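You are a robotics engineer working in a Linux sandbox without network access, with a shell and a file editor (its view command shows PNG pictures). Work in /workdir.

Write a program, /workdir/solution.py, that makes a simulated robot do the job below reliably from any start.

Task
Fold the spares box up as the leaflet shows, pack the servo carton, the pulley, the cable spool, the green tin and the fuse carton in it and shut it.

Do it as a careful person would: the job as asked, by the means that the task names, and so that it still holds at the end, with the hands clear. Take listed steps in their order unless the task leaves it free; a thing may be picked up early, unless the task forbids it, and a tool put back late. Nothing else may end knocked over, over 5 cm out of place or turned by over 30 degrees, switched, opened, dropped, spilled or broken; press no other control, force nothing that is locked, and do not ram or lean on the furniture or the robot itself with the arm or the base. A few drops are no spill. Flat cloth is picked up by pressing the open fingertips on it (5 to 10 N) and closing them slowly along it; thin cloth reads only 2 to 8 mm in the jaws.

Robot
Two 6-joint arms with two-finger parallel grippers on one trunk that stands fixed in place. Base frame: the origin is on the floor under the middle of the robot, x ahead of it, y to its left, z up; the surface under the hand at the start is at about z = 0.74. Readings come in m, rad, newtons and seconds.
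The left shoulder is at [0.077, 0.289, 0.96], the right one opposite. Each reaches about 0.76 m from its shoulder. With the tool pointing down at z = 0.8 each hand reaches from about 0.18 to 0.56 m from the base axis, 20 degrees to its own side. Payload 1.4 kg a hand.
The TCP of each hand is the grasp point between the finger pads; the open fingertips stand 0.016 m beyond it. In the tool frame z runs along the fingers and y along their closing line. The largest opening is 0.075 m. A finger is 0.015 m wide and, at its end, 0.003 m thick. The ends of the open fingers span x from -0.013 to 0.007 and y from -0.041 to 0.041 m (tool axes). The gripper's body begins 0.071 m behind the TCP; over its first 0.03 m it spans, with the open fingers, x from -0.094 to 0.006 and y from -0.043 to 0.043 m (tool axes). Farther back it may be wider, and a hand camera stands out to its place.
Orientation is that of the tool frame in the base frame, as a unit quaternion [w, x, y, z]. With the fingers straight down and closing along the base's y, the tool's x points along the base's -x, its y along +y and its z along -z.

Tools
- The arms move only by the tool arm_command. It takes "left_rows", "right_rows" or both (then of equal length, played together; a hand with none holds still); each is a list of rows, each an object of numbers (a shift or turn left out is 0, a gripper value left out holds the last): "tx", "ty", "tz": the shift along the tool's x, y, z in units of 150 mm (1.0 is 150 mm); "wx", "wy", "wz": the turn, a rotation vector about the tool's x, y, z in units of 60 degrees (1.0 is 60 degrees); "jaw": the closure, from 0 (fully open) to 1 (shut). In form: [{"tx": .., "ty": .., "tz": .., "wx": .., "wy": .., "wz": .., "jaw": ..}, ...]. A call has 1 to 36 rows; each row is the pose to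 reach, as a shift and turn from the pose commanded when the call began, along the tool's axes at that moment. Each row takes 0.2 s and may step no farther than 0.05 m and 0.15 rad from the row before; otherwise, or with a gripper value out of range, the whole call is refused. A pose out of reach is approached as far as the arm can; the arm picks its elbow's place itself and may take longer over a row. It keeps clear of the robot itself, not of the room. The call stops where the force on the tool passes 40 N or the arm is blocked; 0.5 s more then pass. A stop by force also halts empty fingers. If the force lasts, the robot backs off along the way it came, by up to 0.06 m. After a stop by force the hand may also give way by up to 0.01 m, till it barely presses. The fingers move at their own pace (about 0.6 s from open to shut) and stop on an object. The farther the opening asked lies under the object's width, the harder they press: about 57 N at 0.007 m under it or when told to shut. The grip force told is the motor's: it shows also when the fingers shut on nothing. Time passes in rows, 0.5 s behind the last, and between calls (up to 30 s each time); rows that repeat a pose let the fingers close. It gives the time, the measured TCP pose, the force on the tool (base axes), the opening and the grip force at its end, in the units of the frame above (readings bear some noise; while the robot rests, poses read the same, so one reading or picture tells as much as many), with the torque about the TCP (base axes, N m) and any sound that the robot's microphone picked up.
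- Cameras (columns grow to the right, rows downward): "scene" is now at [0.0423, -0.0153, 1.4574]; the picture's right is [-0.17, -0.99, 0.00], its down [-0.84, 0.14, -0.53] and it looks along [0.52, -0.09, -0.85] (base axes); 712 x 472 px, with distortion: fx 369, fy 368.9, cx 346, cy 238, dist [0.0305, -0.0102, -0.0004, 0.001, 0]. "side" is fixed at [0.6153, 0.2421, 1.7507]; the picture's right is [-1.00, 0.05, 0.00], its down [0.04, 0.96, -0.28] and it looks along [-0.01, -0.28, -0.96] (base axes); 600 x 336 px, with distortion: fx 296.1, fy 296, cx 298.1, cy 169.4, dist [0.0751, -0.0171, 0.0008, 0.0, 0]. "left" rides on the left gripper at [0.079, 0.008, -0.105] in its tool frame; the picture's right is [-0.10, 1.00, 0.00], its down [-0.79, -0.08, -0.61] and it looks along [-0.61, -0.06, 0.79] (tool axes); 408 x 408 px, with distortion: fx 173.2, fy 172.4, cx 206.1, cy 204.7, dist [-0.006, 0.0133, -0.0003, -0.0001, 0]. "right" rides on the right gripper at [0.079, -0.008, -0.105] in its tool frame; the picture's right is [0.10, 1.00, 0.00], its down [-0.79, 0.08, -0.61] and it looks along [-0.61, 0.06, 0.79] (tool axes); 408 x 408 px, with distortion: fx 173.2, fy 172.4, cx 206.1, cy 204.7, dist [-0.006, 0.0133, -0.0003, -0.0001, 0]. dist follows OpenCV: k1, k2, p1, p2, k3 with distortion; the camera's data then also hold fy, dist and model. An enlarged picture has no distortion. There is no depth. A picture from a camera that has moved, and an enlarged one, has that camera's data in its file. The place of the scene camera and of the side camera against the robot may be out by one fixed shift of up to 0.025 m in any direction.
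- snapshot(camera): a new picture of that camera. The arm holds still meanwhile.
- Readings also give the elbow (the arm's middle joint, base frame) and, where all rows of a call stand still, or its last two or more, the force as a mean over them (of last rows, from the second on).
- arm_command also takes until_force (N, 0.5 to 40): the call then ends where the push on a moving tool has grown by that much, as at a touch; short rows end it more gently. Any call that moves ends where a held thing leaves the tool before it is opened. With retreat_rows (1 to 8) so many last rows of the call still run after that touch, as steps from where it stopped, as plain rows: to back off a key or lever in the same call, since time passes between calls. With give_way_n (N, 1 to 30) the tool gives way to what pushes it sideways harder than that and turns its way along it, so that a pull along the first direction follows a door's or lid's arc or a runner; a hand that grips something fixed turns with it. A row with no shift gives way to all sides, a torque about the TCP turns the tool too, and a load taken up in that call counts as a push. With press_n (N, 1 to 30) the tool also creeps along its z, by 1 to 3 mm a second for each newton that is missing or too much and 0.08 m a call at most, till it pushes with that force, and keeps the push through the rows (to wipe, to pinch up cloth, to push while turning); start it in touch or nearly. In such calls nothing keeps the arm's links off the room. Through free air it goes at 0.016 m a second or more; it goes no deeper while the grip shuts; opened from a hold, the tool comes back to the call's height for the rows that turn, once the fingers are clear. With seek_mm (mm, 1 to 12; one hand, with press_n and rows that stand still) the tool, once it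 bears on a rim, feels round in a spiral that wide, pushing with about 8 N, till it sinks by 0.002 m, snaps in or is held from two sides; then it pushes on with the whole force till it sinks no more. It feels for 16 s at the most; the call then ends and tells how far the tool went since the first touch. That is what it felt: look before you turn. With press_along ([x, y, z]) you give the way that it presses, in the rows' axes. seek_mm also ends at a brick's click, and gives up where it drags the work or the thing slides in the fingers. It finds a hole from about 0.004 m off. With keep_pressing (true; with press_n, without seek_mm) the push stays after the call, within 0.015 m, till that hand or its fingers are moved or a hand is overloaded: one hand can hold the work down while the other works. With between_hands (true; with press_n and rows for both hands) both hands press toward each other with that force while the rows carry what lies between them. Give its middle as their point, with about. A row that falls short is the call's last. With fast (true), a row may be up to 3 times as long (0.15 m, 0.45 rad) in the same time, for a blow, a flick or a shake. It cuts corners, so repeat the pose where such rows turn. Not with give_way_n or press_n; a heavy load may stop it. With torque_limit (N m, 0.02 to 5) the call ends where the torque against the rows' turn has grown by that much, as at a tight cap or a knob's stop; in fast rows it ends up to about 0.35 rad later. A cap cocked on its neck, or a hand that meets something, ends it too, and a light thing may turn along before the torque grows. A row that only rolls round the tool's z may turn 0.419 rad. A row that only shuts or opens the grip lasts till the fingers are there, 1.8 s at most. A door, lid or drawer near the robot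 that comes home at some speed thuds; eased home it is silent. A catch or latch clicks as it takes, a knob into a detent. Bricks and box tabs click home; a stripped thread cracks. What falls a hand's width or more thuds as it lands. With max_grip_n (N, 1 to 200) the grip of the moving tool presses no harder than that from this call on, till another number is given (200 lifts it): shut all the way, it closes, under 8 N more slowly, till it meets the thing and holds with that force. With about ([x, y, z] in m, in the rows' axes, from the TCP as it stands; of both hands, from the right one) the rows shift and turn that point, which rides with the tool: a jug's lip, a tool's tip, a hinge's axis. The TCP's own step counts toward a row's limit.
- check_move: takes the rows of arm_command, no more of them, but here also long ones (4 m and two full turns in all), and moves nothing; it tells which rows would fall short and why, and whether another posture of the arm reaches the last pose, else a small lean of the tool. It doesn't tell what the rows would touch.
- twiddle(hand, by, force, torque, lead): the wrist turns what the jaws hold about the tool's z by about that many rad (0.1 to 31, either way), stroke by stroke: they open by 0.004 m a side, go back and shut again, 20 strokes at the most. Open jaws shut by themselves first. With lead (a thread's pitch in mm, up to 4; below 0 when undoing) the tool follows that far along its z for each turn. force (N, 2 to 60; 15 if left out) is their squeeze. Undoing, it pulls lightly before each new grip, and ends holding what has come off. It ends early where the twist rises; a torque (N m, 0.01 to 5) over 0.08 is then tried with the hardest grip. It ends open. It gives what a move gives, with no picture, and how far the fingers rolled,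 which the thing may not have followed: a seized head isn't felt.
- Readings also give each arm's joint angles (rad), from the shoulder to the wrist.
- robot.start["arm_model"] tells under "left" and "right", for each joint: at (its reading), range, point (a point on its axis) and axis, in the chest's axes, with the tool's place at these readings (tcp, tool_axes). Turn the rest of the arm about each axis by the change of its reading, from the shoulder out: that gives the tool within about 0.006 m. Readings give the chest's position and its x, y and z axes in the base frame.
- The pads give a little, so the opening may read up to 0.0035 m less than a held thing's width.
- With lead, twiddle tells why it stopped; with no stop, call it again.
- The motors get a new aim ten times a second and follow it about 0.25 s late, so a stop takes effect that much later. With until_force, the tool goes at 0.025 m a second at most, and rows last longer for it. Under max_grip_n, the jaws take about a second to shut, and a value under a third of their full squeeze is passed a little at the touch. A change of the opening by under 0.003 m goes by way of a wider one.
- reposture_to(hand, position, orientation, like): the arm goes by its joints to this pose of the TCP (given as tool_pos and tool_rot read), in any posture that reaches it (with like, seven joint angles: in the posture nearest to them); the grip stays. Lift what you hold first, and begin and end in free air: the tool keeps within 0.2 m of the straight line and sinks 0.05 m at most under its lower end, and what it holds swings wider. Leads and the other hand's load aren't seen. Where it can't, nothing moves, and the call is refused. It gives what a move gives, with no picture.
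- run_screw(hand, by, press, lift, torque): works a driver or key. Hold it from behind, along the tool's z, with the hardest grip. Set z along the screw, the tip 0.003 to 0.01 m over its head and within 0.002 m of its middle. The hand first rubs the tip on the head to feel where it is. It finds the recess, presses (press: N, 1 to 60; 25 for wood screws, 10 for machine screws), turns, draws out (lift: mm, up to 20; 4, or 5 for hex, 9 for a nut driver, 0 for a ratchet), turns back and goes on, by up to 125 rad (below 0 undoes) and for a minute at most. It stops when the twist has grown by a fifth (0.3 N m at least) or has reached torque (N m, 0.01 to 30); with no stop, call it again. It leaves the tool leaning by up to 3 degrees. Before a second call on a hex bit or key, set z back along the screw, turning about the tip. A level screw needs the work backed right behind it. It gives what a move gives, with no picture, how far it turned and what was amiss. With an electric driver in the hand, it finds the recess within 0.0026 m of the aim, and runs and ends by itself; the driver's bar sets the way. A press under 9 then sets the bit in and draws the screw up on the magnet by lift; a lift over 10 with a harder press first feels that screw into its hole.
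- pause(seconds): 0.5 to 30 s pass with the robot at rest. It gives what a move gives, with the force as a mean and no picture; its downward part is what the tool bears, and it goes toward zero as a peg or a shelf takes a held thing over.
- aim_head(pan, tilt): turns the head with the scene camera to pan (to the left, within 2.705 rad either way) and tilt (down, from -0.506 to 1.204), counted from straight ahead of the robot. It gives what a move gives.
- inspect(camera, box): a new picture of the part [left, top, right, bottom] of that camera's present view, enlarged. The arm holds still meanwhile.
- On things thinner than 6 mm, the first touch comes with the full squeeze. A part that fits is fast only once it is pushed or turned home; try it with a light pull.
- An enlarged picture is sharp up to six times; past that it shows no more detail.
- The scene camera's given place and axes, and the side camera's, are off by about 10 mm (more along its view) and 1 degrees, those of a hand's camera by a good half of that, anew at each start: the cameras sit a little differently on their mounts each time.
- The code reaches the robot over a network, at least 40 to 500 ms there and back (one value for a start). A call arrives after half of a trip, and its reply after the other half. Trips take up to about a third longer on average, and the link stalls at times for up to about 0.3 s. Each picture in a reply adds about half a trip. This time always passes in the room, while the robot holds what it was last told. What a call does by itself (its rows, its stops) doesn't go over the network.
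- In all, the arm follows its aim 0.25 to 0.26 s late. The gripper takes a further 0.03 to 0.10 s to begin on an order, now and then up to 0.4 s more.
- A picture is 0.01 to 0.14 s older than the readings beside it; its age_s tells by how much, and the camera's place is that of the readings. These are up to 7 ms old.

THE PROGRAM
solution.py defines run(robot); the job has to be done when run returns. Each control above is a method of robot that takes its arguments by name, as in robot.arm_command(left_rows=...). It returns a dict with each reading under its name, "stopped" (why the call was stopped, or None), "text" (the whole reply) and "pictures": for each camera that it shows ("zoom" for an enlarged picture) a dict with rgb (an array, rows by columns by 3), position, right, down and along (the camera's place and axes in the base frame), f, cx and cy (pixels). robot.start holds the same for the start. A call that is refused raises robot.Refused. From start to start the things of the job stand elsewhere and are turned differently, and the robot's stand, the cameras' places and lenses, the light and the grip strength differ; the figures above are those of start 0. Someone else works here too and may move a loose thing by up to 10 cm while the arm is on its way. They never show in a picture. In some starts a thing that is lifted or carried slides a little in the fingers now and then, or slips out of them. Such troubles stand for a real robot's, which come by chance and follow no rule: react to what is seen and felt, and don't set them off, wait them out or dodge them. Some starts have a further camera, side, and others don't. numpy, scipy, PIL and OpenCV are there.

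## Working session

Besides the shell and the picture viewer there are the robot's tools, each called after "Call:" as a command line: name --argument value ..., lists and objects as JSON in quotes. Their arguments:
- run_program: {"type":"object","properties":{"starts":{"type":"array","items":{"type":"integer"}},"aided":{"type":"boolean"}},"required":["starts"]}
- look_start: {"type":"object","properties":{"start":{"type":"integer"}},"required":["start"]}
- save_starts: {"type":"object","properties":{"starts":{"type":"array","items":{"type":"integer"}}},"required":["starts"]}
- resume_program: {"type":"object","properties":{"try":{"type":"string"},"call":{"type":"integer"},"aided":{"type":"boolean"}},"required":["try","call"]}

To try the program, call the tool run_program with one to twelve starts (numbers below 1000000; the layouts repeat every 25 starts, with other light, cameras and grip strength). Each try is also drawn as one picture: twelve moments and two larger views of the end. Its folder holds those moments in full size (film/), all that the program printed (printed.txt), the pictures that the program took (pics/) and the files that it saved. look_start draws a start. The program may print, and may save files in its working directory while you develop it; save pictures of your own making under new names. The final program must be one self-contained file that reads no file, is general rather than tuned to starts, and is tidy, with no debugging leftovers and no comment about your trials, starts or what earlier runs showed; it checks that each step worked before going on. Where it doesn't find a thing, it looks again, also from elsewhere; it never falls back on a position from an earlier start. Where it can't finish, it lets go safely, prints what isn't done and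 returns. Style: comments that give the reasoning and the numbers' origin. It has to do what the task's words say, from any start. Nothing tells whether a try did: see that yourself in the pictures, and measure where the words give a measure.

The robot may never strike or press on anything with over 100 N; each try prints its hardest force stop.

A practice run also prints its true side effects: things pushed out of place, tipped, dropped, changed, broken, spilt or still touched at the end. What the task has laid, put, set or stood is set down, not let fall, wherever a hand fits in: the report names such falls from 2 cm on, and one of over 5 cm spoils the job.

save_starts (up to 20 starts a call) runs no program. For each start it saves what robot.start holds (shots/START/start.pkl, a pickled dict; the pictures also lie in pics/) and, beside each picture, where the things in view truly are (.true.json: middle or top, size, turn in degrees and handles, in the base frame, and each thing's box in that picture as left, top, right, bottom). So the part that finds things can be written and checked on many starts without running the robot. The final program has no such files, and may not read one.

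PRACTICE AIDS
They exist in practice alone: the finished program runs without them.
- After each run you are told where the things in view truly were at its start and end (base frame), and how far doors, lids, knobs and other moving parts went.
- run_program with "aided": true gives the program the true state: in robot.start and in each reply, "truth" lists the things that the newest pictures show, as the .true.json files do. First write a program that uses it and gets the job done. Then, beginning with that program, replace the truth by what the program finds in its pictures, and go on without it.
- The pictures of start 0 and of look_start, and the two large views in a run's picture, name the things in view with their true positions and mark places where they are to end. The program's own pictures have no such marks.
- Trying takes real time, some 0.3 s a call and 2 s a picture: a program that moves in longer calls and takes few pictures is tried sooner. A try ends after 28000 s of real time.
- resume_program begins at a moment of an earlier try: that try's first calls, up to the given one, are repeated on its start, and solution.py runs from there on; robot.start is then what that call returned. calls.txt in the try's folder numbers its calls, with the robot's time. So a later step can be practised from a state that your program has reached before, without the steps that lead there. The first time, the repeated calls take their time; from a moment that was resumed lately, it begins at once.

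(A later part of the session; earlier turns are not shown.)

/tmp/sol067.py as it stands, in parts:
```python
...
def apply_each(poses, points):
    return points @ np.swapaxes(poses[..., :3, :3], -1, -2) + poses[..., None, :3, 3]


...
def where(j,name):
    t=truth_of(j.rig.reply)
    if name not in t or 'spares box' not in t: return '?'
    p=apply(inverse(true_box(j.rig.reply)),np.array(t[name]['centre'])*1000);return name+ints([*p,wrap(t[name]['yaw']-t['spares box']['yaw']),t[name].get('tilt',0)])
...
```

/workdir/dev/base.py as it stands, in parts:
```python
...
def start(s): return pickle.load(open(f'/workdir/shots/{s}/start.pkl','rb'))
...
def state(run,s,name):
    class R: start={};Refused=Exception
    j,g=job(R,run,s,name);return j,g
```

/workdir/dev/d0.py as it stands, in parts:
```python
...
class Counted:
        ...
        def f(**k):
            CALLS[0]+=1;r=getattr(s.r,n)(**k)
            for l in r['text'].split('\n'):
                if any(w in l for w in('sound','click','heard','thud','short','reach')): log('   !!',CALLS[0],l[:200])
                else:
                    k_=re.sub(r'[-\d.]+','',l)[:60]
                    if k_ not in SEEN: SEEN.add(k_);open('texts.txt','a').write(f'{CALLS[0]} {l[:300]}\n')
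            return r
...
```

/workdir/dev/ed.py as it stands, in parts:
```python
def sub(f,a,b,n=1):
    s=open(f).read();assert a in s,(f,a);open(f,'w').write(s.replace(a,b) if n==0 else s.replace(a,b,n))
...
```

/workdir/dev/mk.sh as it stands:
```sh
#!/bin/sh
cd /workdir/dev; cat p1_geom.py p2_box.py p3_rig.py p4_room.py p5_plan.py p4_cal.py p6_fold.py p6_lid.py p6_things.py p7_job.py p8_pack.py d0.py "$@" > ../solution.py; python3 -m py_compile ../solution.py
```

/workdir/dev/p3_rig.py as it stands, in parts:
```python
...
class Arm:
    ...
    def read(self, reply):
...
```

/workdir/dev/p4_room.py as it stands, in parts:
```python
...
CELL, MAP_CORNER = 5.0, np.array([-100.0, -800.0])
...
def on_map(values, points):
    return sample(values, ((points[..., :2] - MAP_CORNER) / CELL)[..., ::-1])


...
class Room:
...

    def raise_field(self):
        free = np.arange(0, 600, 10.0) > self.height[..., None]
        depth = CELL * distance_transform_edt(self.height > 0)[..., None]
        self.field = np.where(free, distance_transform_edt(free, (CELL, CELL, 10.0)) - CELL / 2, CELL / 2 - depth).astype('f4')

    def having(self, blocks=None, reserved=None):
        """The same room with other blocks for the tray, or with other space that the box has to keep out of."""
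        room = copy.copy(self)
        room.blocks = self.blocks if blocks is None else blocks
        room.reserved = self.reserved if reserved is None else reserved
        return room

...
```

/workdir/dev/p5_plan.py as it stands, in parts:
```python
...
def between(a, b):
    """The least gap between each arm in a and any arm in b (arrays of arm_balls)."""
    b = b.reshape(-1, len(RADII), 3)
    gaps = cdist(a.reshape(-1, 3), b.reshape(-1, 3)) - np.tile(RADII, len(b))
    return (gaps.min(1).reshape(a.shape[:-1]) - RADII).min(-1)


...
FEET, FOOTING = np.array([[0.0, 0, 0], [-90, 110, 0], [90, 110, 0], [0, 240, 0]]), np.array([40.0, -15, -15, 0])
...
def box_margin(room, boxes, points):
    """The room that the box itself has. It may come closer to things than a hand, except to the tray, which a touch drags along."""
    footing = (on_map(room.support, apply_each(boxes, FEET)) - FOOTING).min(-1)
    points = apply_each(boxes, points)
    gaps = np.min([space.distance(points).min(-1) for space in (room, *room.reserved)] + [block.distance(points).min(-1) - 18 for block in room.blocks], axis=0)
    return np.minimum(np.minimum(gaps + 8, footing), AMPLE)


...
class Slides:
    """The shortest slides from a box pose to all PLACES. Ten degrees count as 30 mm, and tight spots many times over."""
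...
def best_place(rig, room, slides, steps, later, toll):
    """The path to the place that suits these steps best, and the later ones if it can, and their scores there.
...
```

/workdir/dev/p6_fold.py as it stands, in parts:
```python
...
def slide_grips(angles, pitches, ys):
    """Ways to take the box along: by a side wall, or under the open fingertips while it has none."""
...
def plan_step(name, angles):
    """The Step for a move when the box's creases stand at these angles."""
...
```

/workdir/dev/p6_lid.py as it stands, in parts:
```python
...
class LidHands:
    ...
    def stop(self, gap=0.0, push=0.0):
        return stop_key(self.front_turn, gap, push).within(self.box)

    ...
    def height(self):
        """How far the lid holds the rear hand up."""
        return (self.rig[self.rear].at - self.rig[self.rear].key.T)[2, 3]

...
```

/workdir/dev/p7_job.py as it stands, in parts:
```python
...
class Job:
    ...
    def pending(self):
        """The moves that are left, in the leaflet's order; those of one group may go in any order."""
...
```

```bash
cd /workdir/dev; cat p2_box.py p4_cal.py
```

```text
# ---------------------------------------------------------------- the box
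# Box frame: origin on the table under the middle of the floor panel, x to the right, y towards the
# lid. Outlines and creases were measured on the flat blank; the card is 3 mm thick.

CARD = 3.0
HALF_W, HALF_D = 111.5, 76.5


def both_halves(half):
    return half + [(-x, y) for x, y in reversed(half)]


def panel_table():
    """name -> (parent, a point on the crease, direction away from the parent, outline)"""
    table = {
        'floor': (None, (0, HALF_D), (0, -1), both_halves([(HALF_W, -HALF_D), (HALF_W, HALF_D)])),
        'front': ('floor', (0, -HALF_D), (0, -1), both_halves([(112.7, -121.6), (112.7, -80), (HALF_W, -HALF_D)])),
        'top': ('front', (0, -121.6), (0, -1), both_halves([(108.5, -128.4), (108.5, -121.6)])),
        'inner': ('top', (0, -128.4), (0, -1),
                  both_halves([(44, -172), (45.5, -175), (76.5, -175), (78, -172), (105.8, -172), (108.5, -128.4)])),
        'back': ('floor', (0, HALF_D), (0, 1), both_halves([(HALF_W, HALF_D), (HALF_W, 121.7)])),
        'lid': ('back', (0, 121.7), (0, 1), both_halves([(107.7, 121.7), (107.7, 265)])),
        'flap': ('lid', (0, 265), (0, 1), both_halves([(101.5, 265), (90, 300.2)])),
    }
    right = {
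        'side': ('floor', (HALF_W, 0), (1, 0), [(HALF_W, -73.3), (156.5, -73.3), (156.5, 73.3), (HALF_W, 73.3)]),
        'front ear': ('side', (0, -73.3), (0, -1),
                      [(114.5, -132.1), (144.3, -132.1), (154.6, -112.6), (154.6, -73.3), (114.5, -73.3)]),
        'back ear': ('side', (0, 73.3), (0, 1), [(114.7, 73.3), (154.5, 73.3), (154.5, 105.7), (144.3, 126), (114.7, 126)]),
        'wing': ('lid', (107.3, 0), (1, 0), [(107.3, 127.8), (114, 129.4), (122, 134.9), (130, 144), (137, 155),
                                             (143.5, 168.3), (143.5, 243.3), (107.3, 257.3)]),
    }
    for word, s in (('right ', 1), ('left ', -1)):
        for name, (parent, point, away, outline) in right.items():
            table[word + name] = (word + parent if parent == 'side' else parent, (s * point[0], point[1]),
                                  (s * away[0], away[1]), [(s * x, y) for x, y in outline[::s]])
    return table


PANELS = panel_table()
SLOTS = [[(43.7, -72.2), (43.7, -67.9), (79.8, -67.9), (79.8, -72.2)],
         [(-79.8, -72.2), (-79.8, -67.9), (-43.7, -67.9), (-43.7, -72.2)]]


def mid_plane(points):
    points = np.asarray(points, float)
    return np.c_[points, np.full(len(points), CARD / 2)]


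def tipped(deg):
    """The floor's pose when it is tipped up about the back wall's crease."""
    return about([0, HALF_D, CARD / 2], rot(EX, -deg))


def panel_poses(angles):
    """Where each panel lies in the box frame when the creases stand at these angles (0 is flat).

    The angle 'floor' tips the floor up while the back wall stays as it is.
    """
    poses = {}
    for name, (parent, point, away, _) in PANELS.items():
        if parent is None:
            poses[name] = tipped(angles.get(name, 0.0))
        elif name == 'back':
            poses[name] = tipped(-angles.get(name, 0.0))
        else:
            poses[name] = poses[parent] @ about([*point, CARD / 2], rot([away[1], -away[0], 0], angles.get(name, 0.0)))
    return poses


def carried_by(name):
    """The panel and all that hang on it."""
    return [name] + [n for child, p in PANELS.items() if p[0] == name and child != 'back' for n in carried_by(child)]


def edge_samples():
    """Points 1 mm apart on every panel's rim, with the rim's direction and the panel's number."""
    points, along, owner = [], [], []
    for k, (name, panel) in enumerate(PANELS.items()):
        for outline in [panel[3]] + (SLOTS if name == 'floor' else []):
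            corners = mid_plane(outline)
            for a, b in zip(corners, np.roll(corners, -1, axis=0)):
                n = max(1, round(np.linalg.norm(b - a)))
                points.append(a + ((np.arange(n) + 0.5) / n)[:, None] * (b - a))
                along.append(np.tile(unit(b - a), (n, 1)))
                owner += [k] * n
    return np.concatenate(points), np.concatenate(along), np.array(owner)


RIM, RIM_ALONG, RIM_OWNER = edge_samples()


# ---------------------------------------------------------------- pictures

class Picture:
    """A camera picture with its lens; 'flat' pixels are those of the same lens without distortion."""

    def __init__(self, data):
        self.rgb = data['rgb']
        self.size = self.rgb.shape[1::-1]
        self.f = np.array([data['f'], data.get('fy', data['f'])], float)
        self.centre = np.array([data['cx'], data['cy']], float)
        self.K = np.array([[self.f[0], 0, self.centre[0]], [0, self.f[1], self.centre[1]], [0, 0, 1]])
        self.dist = np.array(data.get('dist', np.zeros(5)), float)
        u, _, v = np.linalg.svd(np.column_stack([data['right'], data['down'], data['along']]))
        self.told = pose(np.array(data['position']) * 1000, u @ v)
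        self.found_rim, self.hidden = None, np.zeros(self.rgb.shape[:2], np.uint8)

    def hide(self, X):
        """Leaves out all within 7 pixels of the outline of these points, given in the camera's frame."""
        hull = cv2.convexHull(np.clip(self.pixels(X), -2000, 2000).round().astype(np.int32))
        cv2.polylines(cv2.fillConvexPoly(self.hidden, hull, 1), [hull], True, 1, 14)

    def flat(self, X):
        """Flat pixels of points given in the camera's frame."""
        return X[..., :2] / np.maximum(X[..., 2:], 1.0) * self.f + self.centre

    def pixels(self, X):
        """True pixels of points given in the camera's frame."""
        p = X[..., :2] / np.maximum(X[..., 2:], 1.0)
        x, y = p[..., 0], p[..., 1]
        r2 = np.minimum(x * x + y * y, 3.0)
        k1, k2, p1, p2 = self.dist[:4]
        g = 1 + k1 * r2 + k2 * r2 * r2
        p = np.stack([x * g + 2 * p1 * x * y + p2 * (r2 + 2 * x * x), y * g + p1 * (r2 + 2 * y * y) + 2 * p2 * x * y], -1)
        return p * self.f + self.centre

    def flatten(self, uv):
        return cv2.undistortPoints(np.array(uv, float).reshape(-1, 1, 2), self.K, self.dist, P=self.K)[:, 0]

    def tint(self):
        """Red against blue: about 0.3 on card, 0 on the grey tray and -0.3 on the blue table."""
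        f = cv2.GaussianBlur(self.rgb.astype('f4'), (0, 0), 0.7)
        return (f[..., 0] - f[..., 2]) / (f[..., 0] + f[..., 2] + 15)

    def warmth(self):
        """+1 on card and -1 on the table, whatever the light; None if either isn't in view."""
        c = self.tint()
        warm, cold = c[(c > 0.16) & (self.hidden == 0)], c[(c < -0.05) & (self.hidden == 0)]
        if len(warm) < 200 or len(cold) < 30:
            return None
        hi, lo = np.median(warm), np.median(cold)
        return (c - (hi + lo) / 2) / ((hi - lo) / 2)

    def rim(self):
        """Flat pixels where card meets table, with normals that point to the table."""
        if self.found_rim is None:
            self.found_rim = np.zeros((0, 2)), np.zeros((0, 2))
            c = self.warmth()
            if c is not None:
                found = []
                for dy, dx in ((0, 1), (1, 0)):
                    a, b = c[:c.shape[0] - dy, :c.shape[1] - dx], c[dy:, dx:]
                    v, u = np.nonzero(a * b < 0)
                    s = a[v, u] / (a[v, u] - b[v, u])
                    found.append(np.c_[u + s * dx, v + s * dy])
                p = np.concatenate(found)
                n = -np.c_[sample(cv2.Sobel(c, cv2.CV_32F, 1, 0), p), sample(cv2.Sobel(c, cv2.CV_32F, 0, 1), p)]
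                n /= np.linalg.norm(n, axis=1, keepdims=True) + 1e-9
                # The robot's greys lie between the two colours and the servo carton's blue beyond them,
                # so their outlines drop out here.
                ok = (sample(c, p - 2.5 * n) > 0.55) & (np.abs(sample(c, p + 2.5 * n) + 1.1) < 0.55) & (sample(self.hidden, p) == 0)
                if ok.any():
                    self.found_rim = self.flatten(p[ok]), n[ok]
        return self.found_rim


def sample(image, uv):
    return map_coordinates(image, [uv[..., 1], uv[..., 0]], order=1, mode='nearest')


def clip_near(X, near=15.0):
    """The part of a polygon that lies in front of the camera."""
    out = []
    for a, b in zip(X, np.roll(X, -1, axis=0)):
        if a[2] >= near:
            out.append(a)
        if (a[2] >= near) != (b[2] >= near):
            out.append(a + (b - a) * (near - a[2]) / (b[2] - a[2]))
    return np.array(out)


def silhouette(picture, view, poses):
    """The box's shadow in flat pixels, at twice the size; view takes the box frame to the camera's."""
    mask = np.zeros((2 * picture.size[1], 2 * picture.size[0]), np.uint8)
    for name, panel in PANELS.items():
        for outline, value in [(panel[3], 1)] + ([(s, 0) for s in SLOTS] if name == 'floor' else []):
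            X = clip_near(apply(view @ poses[name], mid_plane(outline)))
            if len(X) > 2:
                cv2.fillPoly(mask, [np.round(picture.flat(X) * 16).astype(np.int32)], value, shift=3)
    return mask


class Fit:
    """The result of fit_box: camera (in the box frame), angles, their covariance and the support."""

    def __init__(self, camera, angles, free, cov, count, share):
        self.camera, self.angles, self.cov, self.count, self.share = camera, angles, cov, count, share
        self.doubt = {name: math.degrees(math.sqrt(cov[6 + i, 6 + i])) for i, name in enumerate(free)}
        self.good = count >= 90 and share >= 0.55


def fit_box(picture, camera, cov, angles=None, doubt=None, widest=8.0):
    """Lays the box model over the line where card meets table in a picture.

    camera is the guessed camera pose in the box frame and cov its covariance; angles are the
    guessed creases, of which those in doubt (name -> degrees) are fitted too. The search narrows
    from 'widest' pixels to half a pixel, with Cauchy weights against stray edges.
    """
    angles, doubt = dict(angles or {}), doubt or {}
    free, names = list(doubt), list(PANELS)
    n = 6 + len(free)
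    prior = np.zeros((n, n))
    prior[:6, :6] = np.linalg.inv(cov)
    prior[6:, 6:] = np.diag([math.radians(doubt[k]) ** -2 for k in free])
    seen, seen_normal = picture.rim()
    guess, start = camera, [angles.get(k, 0.0) for k in free]
    information, count, share = prior, 0, 0.0
    scales = [s for s in (20, 14, 10, 7, 5, 3.5, 2.5, 1.7, 1.2, 0.8, 0.6, 0.5) if s <= widest]
    for scale in scales if len(seen) >= 20 else []:
        view, poses = inverse(camera), panel_poses(angles)
        frames = np.array([view @ poses[k] for k in names])[RIM_OWNER]
        X = np.einsum('nij,nj->ni', frames[:, :3, :3], RIM) + frames[:, :3, 3]
        along, face = np.einsum('nij,nj->ni', frames[:, :3, :3], RIM_ALONG), frames[:, :3, 2]
        uv = picture.flat(X)
        normal = (picture.flat(X + along) - uv)[:, ::-1] * [1, -1]
        normal /= np.linalg.norm(normal, axis=1, keepdims=True) + 1e-9
        mask = silhouette(picture, view, poses)
        ahead, behind = (sample(mask, 2 * (uv + k * normal)) > 0 for k in (1.1, -1.1))
        normal[ahead] *= -1
        keep = np.nonzero((ahead != behind) & (X[:, 2] > 20) & (uv > -2).all(1) & (uv < np.add(picture.size, 2)).all(1))[0]
        if len(keep) < 20:
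            break
        # A cut edge that faces the camera shows dark, and the colour changes in its middle;
        # elsewhere the rim is that of the card's near face.
        hidden_cut = (np.cross(along, face) * X).sum(1) > 0
        X = X - (hidden_cut * np.sign((face * X).sum(1)) * CARD / 2)[:, None] * face
        uv = picture.flat(X)
        turn_cost = 4.0 + 3.0 * scale
        distance, i = cKDTree(np.c_[uv[keep], normal[keep] * turn_cost]).query(np.c_[seen, seen_normal * turn_cost])
        ok = distance < 4 * scale + 3
        i = keep[i[ok]]
        error = ((uv[i] - seen[ok]) * normal[i]).sum(1)
        pull = normal[i] * picture.f / X[i, 2:]
        pull = np.c_[pull, -(pull * X[i, :2]).sum(1) / X[i, 2]]
        J = np.zeros((len(i), n))
        J[:, :3], J[:, 3:6] = -pull, np.cross(pull, X[i])
        for j, name in enumerate(free):
            _, point, away, _ = PANELS[name]
            T = view @ poses[name]
            swing = np.cross(T[:3, :3] @ [away[1], -away[0], 0], X[i] - apply(T, [*point, CARD / 2]))
            J[:, 6 + j] = (swing * pull).sum(1) * np.isin(RIM_OWNER[i], [names.index(k) for k in carried_by(name)])
        off = np.r_[gap(guess, camera), np.radians([angles.get(k, 0.0) - a for k, a in zip(free, start)])]
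        step = np.zeros(n)
        for _ in range(4):
            # Neighbouring pixels err alike, so about four of them count as one.
            weight = 1 / (scale ** 2 + (error + J @ step) ** 2) / 4
            information = J.T @ (weight[:, None] * J) + prior
            step = -np.linalg.solve(information, J.T @ (weight * error) + prior @ off)
        camera = camera @ nudge(step)
        for j, name in enumerate(free):
            angles[name] = angles.get(name, 0.0) + math.degrees(step[6 + j])
        count = int((np.abs(error + J @ step) < 1.0).sum())
        share = count / len(seen)
    return Fit(camera, angles, free, np.linalg.inv(information), count, share)


def spread(mm, deg):
    return np.diag([mm ** 2] * 3 + [math.radians(deg) ** 2] * 3)


# ---------------------------------------------------------------- calibration
# The readings may be 20 mm off, but the card is 3 mm thick. The flat blank serves as a target:
# each hand views it in several postures, and its own fingertips tie the camera to the tool.

LENS = np.array([77.0, 0, -121])
TIP_WINDOW = [140, 140, 280, 280]
BACKLASH = math.radians(0.1)


def apexes(width):
    """The corners of the fingertips nearest the camera, in the tool's frame."""
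    return np.array([[4.5, -width / 2 - 1.0, 0.0], [4.5, width / 2 + 1.0, 0.0]])


def find_apexes(zooms, lens, width):
    """The two fingertip corners in enlarged hand pictures, or None.

    The fingers are all that stays dark while the background changes from view to view.
    """
    bright = cv2.GaussianBlur(np.max([z.rgb.max(axis=2) for z in zooms], axis=0), (0, 0), 1.0)
    found = []
    for u, v in zooms[0].flat(apply(inverse(lens), apexes(width))).astype(int):
        left, top = max(0, u - 60), max(0, v - 70)
        window = bright[top:v + 90, left:u + 60]
        level = cv2.threshold(window, 0, 255, cv2.THRESH_OTSU)[0]
        _, labels, stats, _ = cv2.connectedComponentsWithStats((window <= level).astype(np.uint8))
        rooted = [k for k in np.unique(labels[-1]) if k]
        if not rooted:
            return None
        k = max(rooted, key=lambda k: stats[k, cv2.CC_STAT_AREA])
        rows, columns = np.nonzero(labels == k)
        tip = rows < rows.min() + 4
        row, column = rows.min(), round(columns[tip].mean())
        if row < 12 or row > len(window) - 20 or np.ptp(columns[tip]) > 16:
            return None
        # The end lies where the brightness is halfway between the finger's and the background's.
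        profile = window[row - 8:row + 9, column].astype(float)
        if profile[:3].mean() < 1.5 * profile[-3:].mean():
            return None
        light = np.clip((profile - profile[-3:].mean()) / (profile[:3].mean() - profile[-3:].mean()), 0, 1)
        found.append([left + columns[tip].mean(), top + row - 8.5 + light.sum()])
    return np.array(found)


def camera_play(model, q):
    """The covariance of the hand camera's pose, in its own axes, that the joints' backlash leaves."""
    here = model.tool(q) @ model.lens()
    J = jacobian(lambda v: gap(here, model.tool(v) @ model.lens()), q, [1e-4] * 6)[1]
    return J @ J.T * BACKLASH ** 2 + spread(0.15, 0.03)


def solve_calibration(models, views, tips, box):
    """Fits both arms' models and the blank's place (x, y, yaw) to all views; returns that place.

    views holds (hand, joint readings, Fit); tips maps a hand to (zoom, pixels, opening).
    """
    hands = list(models)
    spreads = np.r_[np.tile(ArmModel.SPREAD, len(hands)), 60.0, 60.0, 20.0]
    centre = np.r_[np.zeros(len(spreads) - 3), box]
    z = np.r_[np.concatenate([models[h].x for h in hands]), box]
    steps = np.r_[ArmModel.SPREAD, 1.0, 1.0, 1.0] * 1e-3
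    misfit = []
    for round_ in range(6):
        H, g, misfit = np.diag(spreads ** -2), (z - centre) / spreads ** 2, []
        for k, hand in enumerate(hands):
            model, own = models[hand], np.r_[18 * k:18 * k + 18, len(z) - 3:len(z)]
            terms = [(lambda v, q=q, fit=fit: gap(fit.camera, inverse(on_table(*v[18:])) @ model.tool(q, v[:18]) @ model.lens(v[:18])),
                      fit.cov[:6, :6] + camera_play(model, q)) for h, q, fit in views if h == hand]
            if hand in tips:
                zoom, pixels, width = tips[hand]
                terms.append((lambda v: (zoom.flat(apply(inverse(model.lens(v[:18])), apexes(width))) - pixels).ravel(),
                              np.eye(4) * 0.6 ** 2))
            for f, cov in terms:
                e, J = jacobian(f, z[own], steps)
                W = np.linalg.inv(cov)
                misfit.append(math.sqrt(e @ W @ e / len(e)))
                if round_ >= 2:
                    W = W / (1 + (misfit[-1] / 2.5) ** 2)
                H[np.ix_(own, own)] += J.T @ W @ J
                g[own] += J.T @ W @ e
        z = z - np.linalg.solve(H, g)
        for k, hand in enumerate(hands):
            models[hand].x = z[18 * k:18 * k + 18]
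    return z[-3:], float(np.median(misfit))


def survey_poses(hand, room, box, count):
    """Poses that look down on the blank and differ most in their joints, in an order that is short to drive."""
    rng, found = np.random.default_rng(0), []
    for tries in range(16000):
        if tries >= 4000 and len(found) > 3 * count:
            break
        R = axes(rot([*rng.normal(size=2), 0], 42 * math.sqrt(rng.uniform())) @ -UP, [*rng.normal(size=2), 0])
        sight, spot = R @ [-0.61, 0, 0.79], apply(box, rng.uniform([-110, -120, 0], [110, 190, 0]))
        camera = spot + sight * (rng.uniform(75, 130) + (R @ LENS)[2]) / min(sight[2], -0.65)
        T = pose(camera - R @ LENS, R)
        q = joints_for(hand, T)
        easy = 1.0 if tries < 4000 else 0.6
        if slack(q) > 0.15 * easy and q[2] < 2.45 and sight[2] < -0.65 and min(T[0, 3], camera[0], spot[0] + 30) > 240:
            balls = arm_balls(hand, q, 75)
            if min(room.margin(balls), between(balls, PARKED[other(hand)]) - 30) > 35 * easy:
                found.append((q * [2, 2, 1.5, 1, 1, 0.5], T))
    if len(found) < count:
        raise Failed(f'the {hand} hand cannot get a view of the blank')
    Q = np.array([q for q, _ in found])
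    chosen = [int(np.linalg.norm(Q - Q.mean(0), axis=1).argmin())]
    while len(chosen) < count:
        chosen.append(int(np.linalg.norm(Q[:, None] - Q[chosen], axis=2).min(1).argmax()))
    order = min(itertools.permutations(chosen), key=lambda o: np.abs(np.diff(Q[list(o)] / [2, 2, 1.5, 1, 1, 0.5], axis=0)).max(1).sum())
    return [found[i][1] for i in order]


def find_blank(picture, camera, near=None):
    """The Fit of the flat blank in a picture from a camera that isn't calibrated, or None."""
    box = search_box(picture, camera, {}, near)
    if box is None:
        return None
    guess = inverse(box) @ camera
    fit = fit_box(picture, guess, level_play(guess, 10, 4) + spread(15, 3), widest=14)
    log('blank', fit.count, round(fit.share, 2))
    return fit if fit.share > 0.7 and fit.count > 250 else None


def calibrate(rig, room, box, pictures, count=7):
    """Fits both arms' models; returns the blank's pose as the calibrated arms see it.

    Adds scene pictures to the list while each arm is away from where it parks and hides the table.
    """
    views, tips = [], {}
    for hand, arm in rig.arms.items():
        zooms = []
        for k, T in enumerate(survey_poses(hand, room, box, count)):
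            travel(rig, room, hand, Key(T, 75))
            fit = find_blank(rig.picture(hand), arm.camera, box)
            if fit:
                views.append((hand, arm.q, fit))
            if hand not in tips:
                zooms.append(rig.zoom(hand, TIP_WINDOW))
                pixels = find_apexes(zooms, arm.model.mount, 75) if len(zooms) > 2 else None
                if pixels is not None:
                    tips[hand] = zooms[0], pixels, 75
            if k in (0, count - 1):
                pictures.append(rig.picture('scene'))
        travel(rig, room, hand, Key(parked(hand)))
        if hand not in tips or sum(v[0] == hand for v in views) < count - 3:
            raise Failed(f'the {hand} camera gave too few clear views of the blank')
    place, misfit = solve_calibration({h: a.model for h, a in rig.arms.items()}, views, tips, [*box[:2, 3], yaw_of(box)])
    log('cal', place, round(misfit, 2), *[np.r_[np.degrees(a.model.x[:6]), a.model.x[12:15], np.degrees(a.model.x[15:])] for a in rig.arms.values()])
    DEBUG['cal'] = [(h, q, f.camera, f.cov) for h, q, f in views]
    if misfit > 3:
        raise Failed('the views of the blank do not agree')
    return on_table(*place)
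```

```bash
cd /workdir/dev; cat > t36.py <<'E'
exec(open('/workdir/dev/base.py').read())
import tracemalloc,resource
j,g=state(72,49,sys.argv[1])
print('rss0',resource.getrusage(0).ru_maxrss//1024)
def m(tag,f):
    tracemalloc.start();t=time.time();r=f();print(tag,'peak MB',tracemalloc.get_traced_memory()[1]//2**20,'t %.1f'%(time.time()-t),'rss',resource.getrusage(0).ru_maxrss//1024);tracemalloc.stop();return r
s=m('slides',lambda:Slides(g,j.room,j.box,j.angles,slide_grips(j.angles,(0,-30,30),(0,))))
names=j.pending()[0];print(names)
steps=m('steps',lambda:[plan_step(n,j.angles) for n in names])
m('best',lambda:best_place(g,j.room,s,steps,[],0.004))
E
ls ../runs/072_start49/*.pkl | xargs -n1 basename | tr '\n' ' '; python3 t36.py left_side; free -m; cat p1_geom.py | head -90
```

```text
back.pkl cable_spool.pkl cal.pkl count.pkl flap.pkl floor.pkl front.pkl fuse_carton.pkl green_tin.pkl left_back_ear.pkl left_front_ear.pkl left_side.pkl left_wing.pkl lid.pkl pulley.pkl right_back_ear.pkl right_front_ear.pkl right_side.pkl right_wing.pkl servo_carton.pkl things.pkl top.pkl tray.pkl rss0 312
slides peak MB 1268 t 10.3 rss 1385
['right side']
steps peak MB 0 t 0.1 rss 1385
place (400 -140 -140) (22) evals 15 cost 208
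best peak MB 5 t 0.5 rss 1385
               total        used        free      shared  buff/cache   available
Mem:            3987         422        3480          13         318        3564
Swap:              0           0           0
import copy
import functools
import itertools
import math
import re

import cv2
import numpy as np
from scipy.ndimage import distance_transform_edt, map_coordinates
from scipy.sparse import coo_matrix
from scipy.sparse.csgraph import dijkstra
from scipy.spatial import cKDTree
from scipy.spatial.distance import cdist

# ---------------------------------------------------------------- geometry
# Lengths are in mm throughout (the robot's metres are converted where they come in and go out),
# poses are 4x4 matrices, and angles are in degrees except for joint angles.

EX, EY, UP = np.eye(3)
TABLE_Z = 740.0


class Failed(Exception):
    """A step that could not be done or could not be confirmed."""


def unit(v):
    v = np.asarray(v, float)
    return v / np.linalg.norm(v)


def cross(a, b):
    a, b = np.asarray(a), np.asarray(b)
    return a[..., [1, 2, 0]] * b[..., [2, 0, 1]] - a[..., [2, 0, 1]] * b[..., [1, 2, 0]]


def cos(deg):
    return math.cos(math.radians(deg))


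def sin(deg):
    return math.sin(math.radians(deg))


def wrap(deg):
    return (deg + 180.0) % 360.0 - 180.0


def from_rotvec(w):
    return cv2.Rodrigues(np.asarray(w, float))[0]


def to_rotvec(R):
    w = np.array([R[2, 1] - R[1, 2], R[0, 2] - R[2, 0], R[1, 0] - R[0, 1]]) / 2
    s, c = np.linalg.norm(w), (np.trace(R) - 1) / 2
    if s > 1e-6:
        return w / s * math.atan2(s, c)
    return w if c > 0 else cv2.Rodrigues(np.ascontiguousarray(R))[0][:, 0]


def rot(axis, deg):
    return from_rotvec(unit(axis) * math.radians(deg))


def pose(p, R=None):
    T = np.eye(4)
    T[:3, 3] = p
    if R is not None:
        T[:3, :3] = R
    return T


def inverse(T):
    return pose(-T[:3, :3].T @ T[:3, 3], T[:3, :3].T)


def apply(T, p):
    return np.asarray(p, float) @ T[:3, :3].T + T[:3, 3]


def apply_each(poses, points):
    return points @ np.swapaxes(poses[..., :3, :3], -1, -2) + poses[..., None, :3, 3]


def about(point, R):
    """The turn R about a point."""
    point = np.asarray(point, float)
    return pose(point - R @ point, R)
```

```bash
cd /workdir/dev; ls ../runs/072_start43/pics; cat ../runs/072_start43/log.txt
```

```text
000_left.json
000_left.png
000_right.json
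000_right.png
000_scene.json
000_scene.png
000_side.json
000_side.png
002_scene.json
002_scene.png
004_scene.json
004_scene.png
005_scene.json
005_scene.png
006_scene.json
006_scene.png
007_scene.json
007_scene.png
miss [1.4 1.9 2.  2. ]
CRASH Traceback (most recent call last):
  File "solution.py", line 3101, in run
    try: f(robot)
  File "solution.py", line 3113, in run
    j.look_round();keep('cal',j)
  File "solution.py", line 2132, in look_round
    raise Failed(why)
<run_path>.Failed: the blank is not in view
```

```bash
cd /workdir/dev; cat > /tmp/e.py <<'E'
from ed import *
sub('p5_plan.py','''    footing = (on_map(room.support, apply_each(boxes, FEET)) - FOOTING).min(-1)
''','''    # In batches, since all places at once would take over 1 GB of memory.
    if boxes.size > 16 * 400:
        return np.concatenate([box_margin(room, part, points) for part in np.array_split(boxes, 2)])
    footing = (on_map(room.support, apply_each(boxes, FEET)) - FOOTING).min(-1)
''')
between('p4_room.py','    def raise_field(self):','    def having(','''    def raise_field(self):
        """The distance to the obstacles, in level layers 10 mm apart; it is negative inside them."""
        levels, depth = np.arange(0, 600, 10.0), CELL * distance_transform_edt(self.height > 0)
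        beside = np.array([CELL * distance_transform_edt(self.height < z) if (self.height >= z).any() else depth + 600 for z in levels], 'f4')
        # No obstacle overhangs, so the nearest one lies in the same layer or below it.
        gaps = [np.hypot(beside[:k + 1], np.float32(z - levels[:k + 1, None, None])).min(0) for k, z in enumerate(levels)]
        self.field = np.stack([np.where(gaps_ > 0, gaps_ - CELL / 2, CELL / 2 - depth).astype('f4') for gaps_ in gaps], -1)

''')
E
cp p4_room.py /tmp/p4_old.py; PYTHONPATH=. python3 /tmp/e.py; cat ed.py; python3 t36.py left_side
cat > /tmp/t.py <<'E'
exec(open('/workdir/dev/base.py').read())
j,g=state(72,49,'cal');r=j.room;t=time.time();r.raise_field();print(time.time()-t)
free = np.arange(0, 600, 10.0) > r.height[..., None]
depth = CELL * distance_transform_edt(r.height > 0)[..., None]
f = np.where(free, distance_transform_edt(free, (CELL, CELL, 10.0)) - CELL / 2, CELL / 2 - depth).astype('f4')
print(np.abs(f-r.field).max())
E
python3 /tmp/t.py
```

```text
def sub(f,a,b,n=1):
    s=open(f).read();assert a in s,(f,a);open(f,'w').write(s.replace(a,b) if n==0 else s.replace(a,b,n))
def between(f,a,b,new):
    """replace from the start of a up to (not including) b"""
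    s=open(f).read();i=s.index(a);j=s.index(b,i) if b else len(s);open(f,'w').write(s[:i]+new+s[j:])
rss0 163
slides peak MB 74 t 8.2 rss 231
['right side']
steps peak MB 0 t 0.1 rss 231
place (400 -140 -140) (22) evals 15 cost 208
best peak MB 5 t 0.6 rss 231
1.8667054176330566
6.1035156e-05
```

View /workdir/runs/072_start43/pics/004_scene.png

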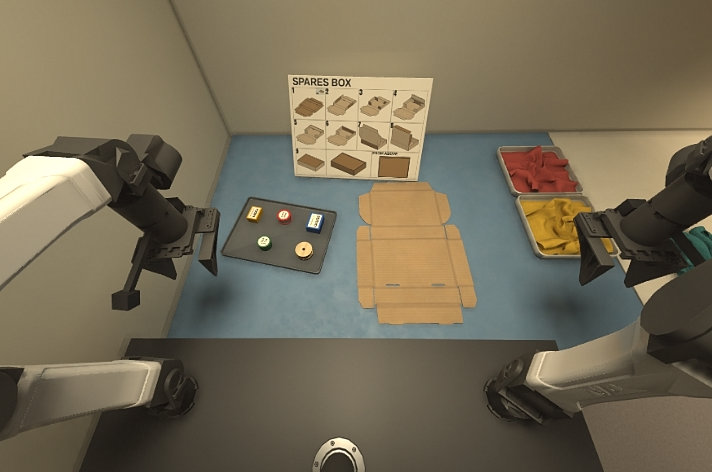

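Call:
save_starts --starts '[43,68,93,100,101,102,103,104,105,106,107,108,109,110,111,112,113,114,115,116]'

```text
shots/43: start.pkl, pics/000_scene.true.json, pics/000_right.true.json, pics/000_left.true.json, pics/000_side.true.json
shots/68: start.pkl, pics/000_scene.true.json, pics/000_right.true.json, pics/000_left.true.json, pics/000_side.true.json
shots/93: start.pkl, pics/000_scene.true.json, pics/000_right.true.json, pics/000_left.true.json, pics/000_side.true.json
shots/100: start.pkl, pics/000_scene.true.json, pics/000_right.true.json, pics/000_left.true.json, pics/000_side.true.json
shots/101: start.pkl, pics/000_scene.true.json, pics/000_right.true.json, pics/000_left.true.json, pics/000_side.true.json
shots/102: start.pkl, pics/000_scene.true.json, pics/000_right.true.json, pics/000_left.true.json, pics/000_side.true.json
shots/103: start.pkl, pics/000_scene.true.json, pics/000_right.true.json, pics/000_left.true.json, pics/000_side.true.json
shots/104: start.pkl, pics/000_scene.true.json, pics/000_right.true.json, pics/000_left.true.json, pics/000_side.true.json
shots/105: start.pkl, pics/000_scene.true.json, pics/000_right.true.json, pics/000_left.true.json, pics/000_side.true.json
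shots/106: start.pkl, pics/000_scene.true.json, pics/000_right.true.json, pics/000_left.true.json, pics/000_side.true.json
shots/107: start.pkl, pics/000_scene.true.json, pics/000_right.true.json, pics/000_left.true.json, pics/000_side.true.json
shots/108: start.pkl, pics/000_scene.true.json, pics/000_right.true.json, pics/000_left.true.json, pics/000_side.true.json
shots/109: start.pkl, pics/000_scene.true.json, pics/000_right.true.json, pics/000_left.true.json, pics/000_side.true.json
shots/110: start.pkl, pics/000_scene.true.json, pics/000_right.true.json, pics/000_left.true.json, pics/000_side.true.json
shots/111: start.pkl, pics/000_scene.true.json, pics/000_right.true.json, pics/000_left.true.json, pics/000_side.true.json
shots/112: start.pkl, pics/000_scene.true.json, pics/000_right.true.json, pics/000_left.true.json, pics/000_side.true.json
shots/113: start.pkl, pics/000_scene.true.json, pics/000_right.true.json, pics/000_left.true.json, pics/000_side.true.json
shots/114: start.pkl, pics/000_scene.true.json, pics/000_right.true.json, pics/000_left.true.json, pics/000_side.true.json
shots/115: start.pkl, pics/000_scene.true.json, pics/000_right.true.json, pics/000_left.true.json, pics/000_side.true.json
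shots/116: start.pkl, pics/000_scene.true.json, pics/000_right.true.json, pics/000_left.true.json, pics/000_side.true.json
```

```bash
cd /workdir/dev; cat p6_things.py | head -110; grep -n "tint\|warmth" p*.py | grep -v "^p2_box"
```

```text
# ---------------------------------------------------------------- the things to pack

class Thing:
    """A thing's size, its white label's size, the hue (0 is red, 120 green) and depth of the colour around
    that label, and its place in the box. All but the place were measured on close pictures."""

    def __init__(self, size, label, hue, depth, cell):
        self.size, self.label, self.hue, self.depth, self.cell = np.array(size, float), np.array(label, float), hue, depth, cell
        self.round = size[0] == size[1]

    def corners(self, floor):
        return np.concatenate([at_height(loop(self.size[:2], self.round, 8), floor + z) for z in (0, self.size[2])])

    def prism(self, T):
        return Prism(T, self.size[:2], TRAY_FLOOR + self.size[2], self.size[0] / 2 * self.round)


# The three small things go in a row at the front and the two large ones behind them. That leaves over
# 20 mm for the fingers beside each, and the wings and the flap their room along the walls.
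THINGS = {'servo carton': Thing((56, 42, 26), (48, 33), 216, 0.65, (37, 33)),
          'pulley': Thing((48, 48, 24), (0, 0), 45, 0.5, (-37, 34)),
          'cable spool': Thing((42, 42, 24), (30, 30), 358, 0.65, (63, -28)),
          'green tin': Thing((39, 39, 25), (32, 32), 147, 0.25, (-2, -28)),
          'fuse carton': Thing((46, 32, 22), (40, 26), 48, 0.65, (-64, -27))}


def loop(size, is_round, count=24):
    """Points round a circle or a rectangle of this size."""
    if is_round:
        return np.array([[cos(a), sin(a)] for a in np.arange(count) * 360 / count]) * size / 2
    along = np.linspace(-0.75, 0.75, count // 4)
    return np.array([(a, s)[::way] for s in (1, -1) for way in (1, -1) for a in along]) * size / 2


# Bare card and the other things score 0.35 at most. Glare lowers a thing's own score, so less will do where it is expected.
CLEAR, FAINT = 0.55, 0.42


def find_thing(picture, camera, name, near, reach):
    """The pose of a thing that stands upright within reach of a place, with a score up to 1.

    The picture is redrawn on the plane of the thing's top, in logarithms of the colours. Their
    differences across the label's edge are the same in shade and light and under any colour cast.
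    """
    thing, pad = THINGS[name], 36
    span = np.arange(-reach - pad, reach + pad + 1.0)
    xy = near[:2] + np.stack(np.meshgrid(span, span, indexing='ij'), -1)
    top = TABLE_Z + TRAY_FLOOR + thing.size[2]
    colour = cv2.GaussianBlur(from_above(picture, camera, np.log(picture.rgb.astype('f4') + 8), xy, top), (0, 0), 0.7)
    along, across = (colour @ np.float32([cos(hue), cos(hue - 120), cos(hue - 240)]) for hue in (thing.hue, thing.hue + 90))

    def at(image, offset):
        i, j = np.round(offset).astype(int) + pad
        return image[i:i + 2 * reach + 1, j:j + 2 * reach + 1]

    if thing.label.any():
        rim = (thing.size[:2] - thing.label).min() / 2
        yaws = [0] if thing.round else np.arange(0, 180, 5)
        pairs = np.stack([loop(thing.label + rim, thing.round), loop(thing.label - 4, thing.round)], 1)
        white = colour.min(-1)

        def contrast(a, b):
            tinted = at(along, a) - at(along, b) - np.abs(at(across, a) - at(across, b))
            return np.tanh(np.minimum(2.5 * tinted / thing.depth, 4 * (at(white, b) - at(white, a))))

        scores = []
        for yaw in yaws:
            # The weakest side counts extra, or any white corner on the blue table would pass for the blue carton.
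            sides = [sum(contrast(*pair) for pair in side) / len(side) for side in np.split(pairs @ rot(UP, yaw)[:2, :2].T, 4)]
            scores.append(0.6 * np.mean(sides, axis=0) + 0.4 * np.min(sides, axis=0))
        scores = np.array(scores)
    else:
        # The pulley has no label and is coloured much like the card; its dark 8 mm bore gives it away.
        yaws, light = [0], colour.mean(-1)
        edge = np.mean([np.tanh(np.linalg.norm(at(colour, p * 21.5) - at(colour, p * 26.5), axis=-1) / 0.25) for p in loop(2, True)], axis=0)
        face = np.min([at(light, p) for r in (16, 26) for p in loop(r, True, 8)], axis=0)
        bore = np.tanh((face - np.max([at(light, p) for p in loop(3, True, 4)], axis=0)) / 0.2)
        warm = np.tanh(np.min([at(along, p) for p in loop(30, True, 8)], axis=0) * 2.5 / thing.depth)
        scores = (np.minimum(bore, warm) * edge)[None]
    k, i, j = np.unravel_index(scores.argmax(), scores.shape)
    # The peak is flat, so its middle is taken.
    ks, di, dj = np.nonzero(scores > scores.max() - 0.04)
    close = np.hypot(di - i, dj - j) < 6
    yaw = yaws[k] + np.mean(wrap(2 * (np.array(yaws)[ks[close]] - yaws[k]))) / 2
    return on_table(*(near[:2] - reach + [di[close].mean(), dj[close].mean()]), yaw), float(scores.max())


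# The fingers' outer faces over their first 56 mm, and the walls that they have to pass.
FINGERS = np.array([[5 - part * (10 + 0.85 * d), s * (3 + 0.3 * d), -d] for d in np.arange(0, 57, 4.0) for part in (0, 0.5, 1) for s in (1, -1)])
WALLS = [Prism(pose([x, y, 0]), size, 46) for x, y, size in ((-HALF_W, 0, (4, 150)), (HALF_W, 0, (4, 150)), (0, -73, (225, 10)),
                                                             (-85, 71, (54, 6)), (85, 71, (54, 6)))]
# The part of a hand camera's picture that the fingers leave free.
FREE_VIEW = [70, 0, 342, 272]
# How high a thing is lifted off the tray and held over the box, to pass the other things and the walls.
LIFT, OVER = 42.0, 58.0


def finger_room(T, jaw, prisms):
    points = apply(T, FINGERS + np.sign(FINGERS[:, 1:2]) * EY * jaw / 2)
    return min((prism.distance(points).min() for prism in prisms), default=AMPLE)


def grasp(turn, pitch, floor):
    """The tool pose, in a thing's frame, that has the pads' middle on its axis and the tips just off the floor."""
    R = rot(UP, turn) @ rot(EY, pitch) @ axes(-UP, EX)
    return pose([*(R @ [3, 0, 10])[:2], floor + 3.5 + 5 * abs(sin(pitch))], R)


def grasps(name, floor=TRAY_FLOOR, T=np.eye(4), prisms=()):
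p4_room.py:76:    warmth = picture.warmth()
p4_room.py:77:    if warmth is None:
p4_room.py:79:    warmth = from_above(picture, camera, warmth)
p4_room.py:80:    evidence = np.clip(1 - 2 * np.abs(warmth - 1), 0, 1) - np.clip(-1.5 * warmth, 0, 1)
p4_room.py:97:    tint = picture.tint()
p4_room.py:98:    if (tint < -0.12).sum() < 300:
p4_room.py:100:    evidence = from_above(picture, camera, np.clip(1.5 - 2.5 * tint / np.median(tint[tint < -0.12]), -1, 1), z=TABLE_Z + TRAY_RIM / 2)
p4_room.py:138:            warmth = picture.warmth()
p4_room.py:139:            if warmth is not None:
p4_room.py:140:                free |= from_above(picture, camera, warmth) < -0.5
p6_things.py:64:            tinted = at(along, a) - at(along, b) - np.abs(at(across, a) - at(across, b))
p6_things.py:65:            return np.tanh(np.minimum(2.5 * tinted / thing.depth, 4 * (at(white, b) - at(white, a))))
```

Call:
save_starts --starts '[117,118,119,120,121,122,123,124,125,126,127,128,129,130,131,132,133,134,135,136]'

```text
shots/117: start.pkl, pics/000_scene.true.json, pics/000_right.true.json, pics/000_left.true.json, pics/000_side.true.json
shots/118: start.pkl, pics/000_scene.true.json, pics/000_right.true.json, pics/000_left.true.json, pics/000_side.true.json
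shots/119: start.pkl, pics/000_scene.true.json, pics/000_right.true.json, pics/000_left.true.json, pics/000_side.true.json
shots/120: start.pkl, pics/000_scene.true.json, pics/000_right.true.json, pics/000_left.true.json, pics/000_side.true.json
shots/121: start.pkl, pics/000_scene.true.json, pics/000_right.true.json, pics/000_left.true.json, pics/000_side.true.json
shots/122: start.pkl, pics/000_scene.true.json, pics/000_right.true.json, pics/000_left.true.json, pics/000_side.true.json
shots/123: start.pkl, pics/000_scene.true.json, pics/000_right.true.json, pics/000_left.true.json, pics/000_side.true.json
shots/124: start.pkl, pics/000_scene.true.json, pics/000_right.true.json, pics/000_left.true.json, pics/000_side.true.json
shots/125: start.pkl, pics/000_scene.true.json, pics/000_right.true.json, pics/000_left.true.json, pics/000_side.true.json
shots/126: start.pkl, pics/000_scene.true.json, pics/000_right.true.json, pics/000_left.true.json, pics/000_side.true.json
shots/127: start.pkl, pics/000_scene.true.json, pics/000_right.true.json, pics/000_left.true.json, pics/000_side.true.json
shots/128: start.pkl, pics/000_scene.true.json, pics/000_right.true.json, pics/000_left.true.json, pics/000_side.true.json
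shots/129: start.pkl, pics/000_scene.true.json, pics/000_right.true.json, pics/000_left.true.json, pics/000_side.true.json
shots/130: start.pkl, pics/000_scene.true.json, pics/000_right.true.json, pics/000_left.true.json, pics/000_side.true.json
shots/131: start.pkl, pics/000_scene.true.json, pics/000_right.true.json, pics/000_left.true.json, pics/000_side.true.json
shots/132: start.pkl, pics/000_scene.true.json, pics/000_right.true.json, pics/000_left.true.json, pics/000_side.true.json
shots/133: start.pkl, pics/000_scene.true.json, pics/000_right.true.json, pics/000_left.true.json, pics/000_side.true.json
shots/134: start.pkl, pics/000_scene.true.json, pics/000_right.true.json, pics/000_left.true.json, pics/000_side.true.json
shots/135: start.pkl, pics/000_scene.true.json, pics/000_right.true.json, pics/000_left.true.json, pics/000_side.true.json
shots/136: start.pkl, pics/000_scene.true.json, pics/000_right.true.json, pics/000_left.true.json, pics/000_side.true.json
```

Call:
save_starts --starts '[137,138,139,140,141,142,143,144,145,146,147,148,149,150,151,152,153,154,155,156]'

```text
shots/137: start.pkl, pics/000_scene.true.json, pics/000_right.true.json, pics/000_left.true.json, pics/000_side.true.json
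shots/138: start.pkl, pics/000_scene.true.json, pics/000_right.true.json, pics/000_left.true.json, pics/000_side.true.json
shots/139: start.pkl, pics/000_scene.true.json, pics/000_right.true.json, pics/000_left.true.json, pics/000_side.true.json
shots/140: start.pkl, pics/000_scene.true.json, pics/000_right.true.json, pics/000_left.true.json, pics/000_side.true.json
shots/141: start.pkl, pics/000_scene.true.json, pics/000_right.true.json, pics/000_left.true.json, pics/000_side.true.json
shots/142: start.pkl, pics/000_scene.true.json, pics/000_right.true.json, pics/000_left.true.json, pics/000_side.true.json
shots/143: start.pkl, pics/000_scene.true.json, pics/000_right.true.json, pics/000_left.true.json, pics/000_side.true.json
shots/144: start.pkl, pics/000_scene.true.json, pics/000_right.true.json, pics/000_left.true.json, pics/000_side.true.json
shots/145: start.pkl, pics/000_scene.true.json, pics/000_right.true.json, pics/000_left.true.json, pics/000_side.true.json
shots/146: start.pkl, pics/000_scene.true.json, pics/000_right.true.json, pics/000_left.true.json, pics/000_side.true.json
shots/147: start.pkl, pics/000_scene.true.json, pics/000_right.true.json, pics/000_left.true.json, pics/000_side.true.json
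shots/148: start.pkl, pics/000_scene.true.json, pics/000_right.true.json, pics/000_left.true.json, pics/000_side.true.json
shots/149: start.pkl, pics/000_scene.true.json, pics/000_right.true.json, pics/000_left.true.json, pics/000_side.true.json
shots/150: start.pkl, pics/000_scene.true.json, pics/000_right.true.json, pics/000_left.true.json, pics/000_side.true.json
shots/151: start.pkl, pics/000_scene.true.json, pics/000_right.true.json, pics/000_left.true.json, pics/000_side.true.json
shots/152: start.pkl, pics/000_scene.true.json, pics/000_right.true.json, pics/000_left.true.json, pics/000_side.true.json
shots/153: start.pkl, pics/000_scene.true.json, pics/000_right.true.json, pics/000_left.true.json, pics/000_side.true.json
shots/154: start.pkl, pics/000_scene.true.json, pics/000_right.true.json, pics/000_left.true.json, pics/000_side.true.json
shots/155: start.pkl, pics/000_scene.true.json, pics/000_right.true.json, pics/000_left.true.json, pics/000_side.true.json
shots/156: start.pkl, pics/000_scene.true.json, pics/000_right.true.json, pics/000_left.true.json, pics/000_side.true.json
```

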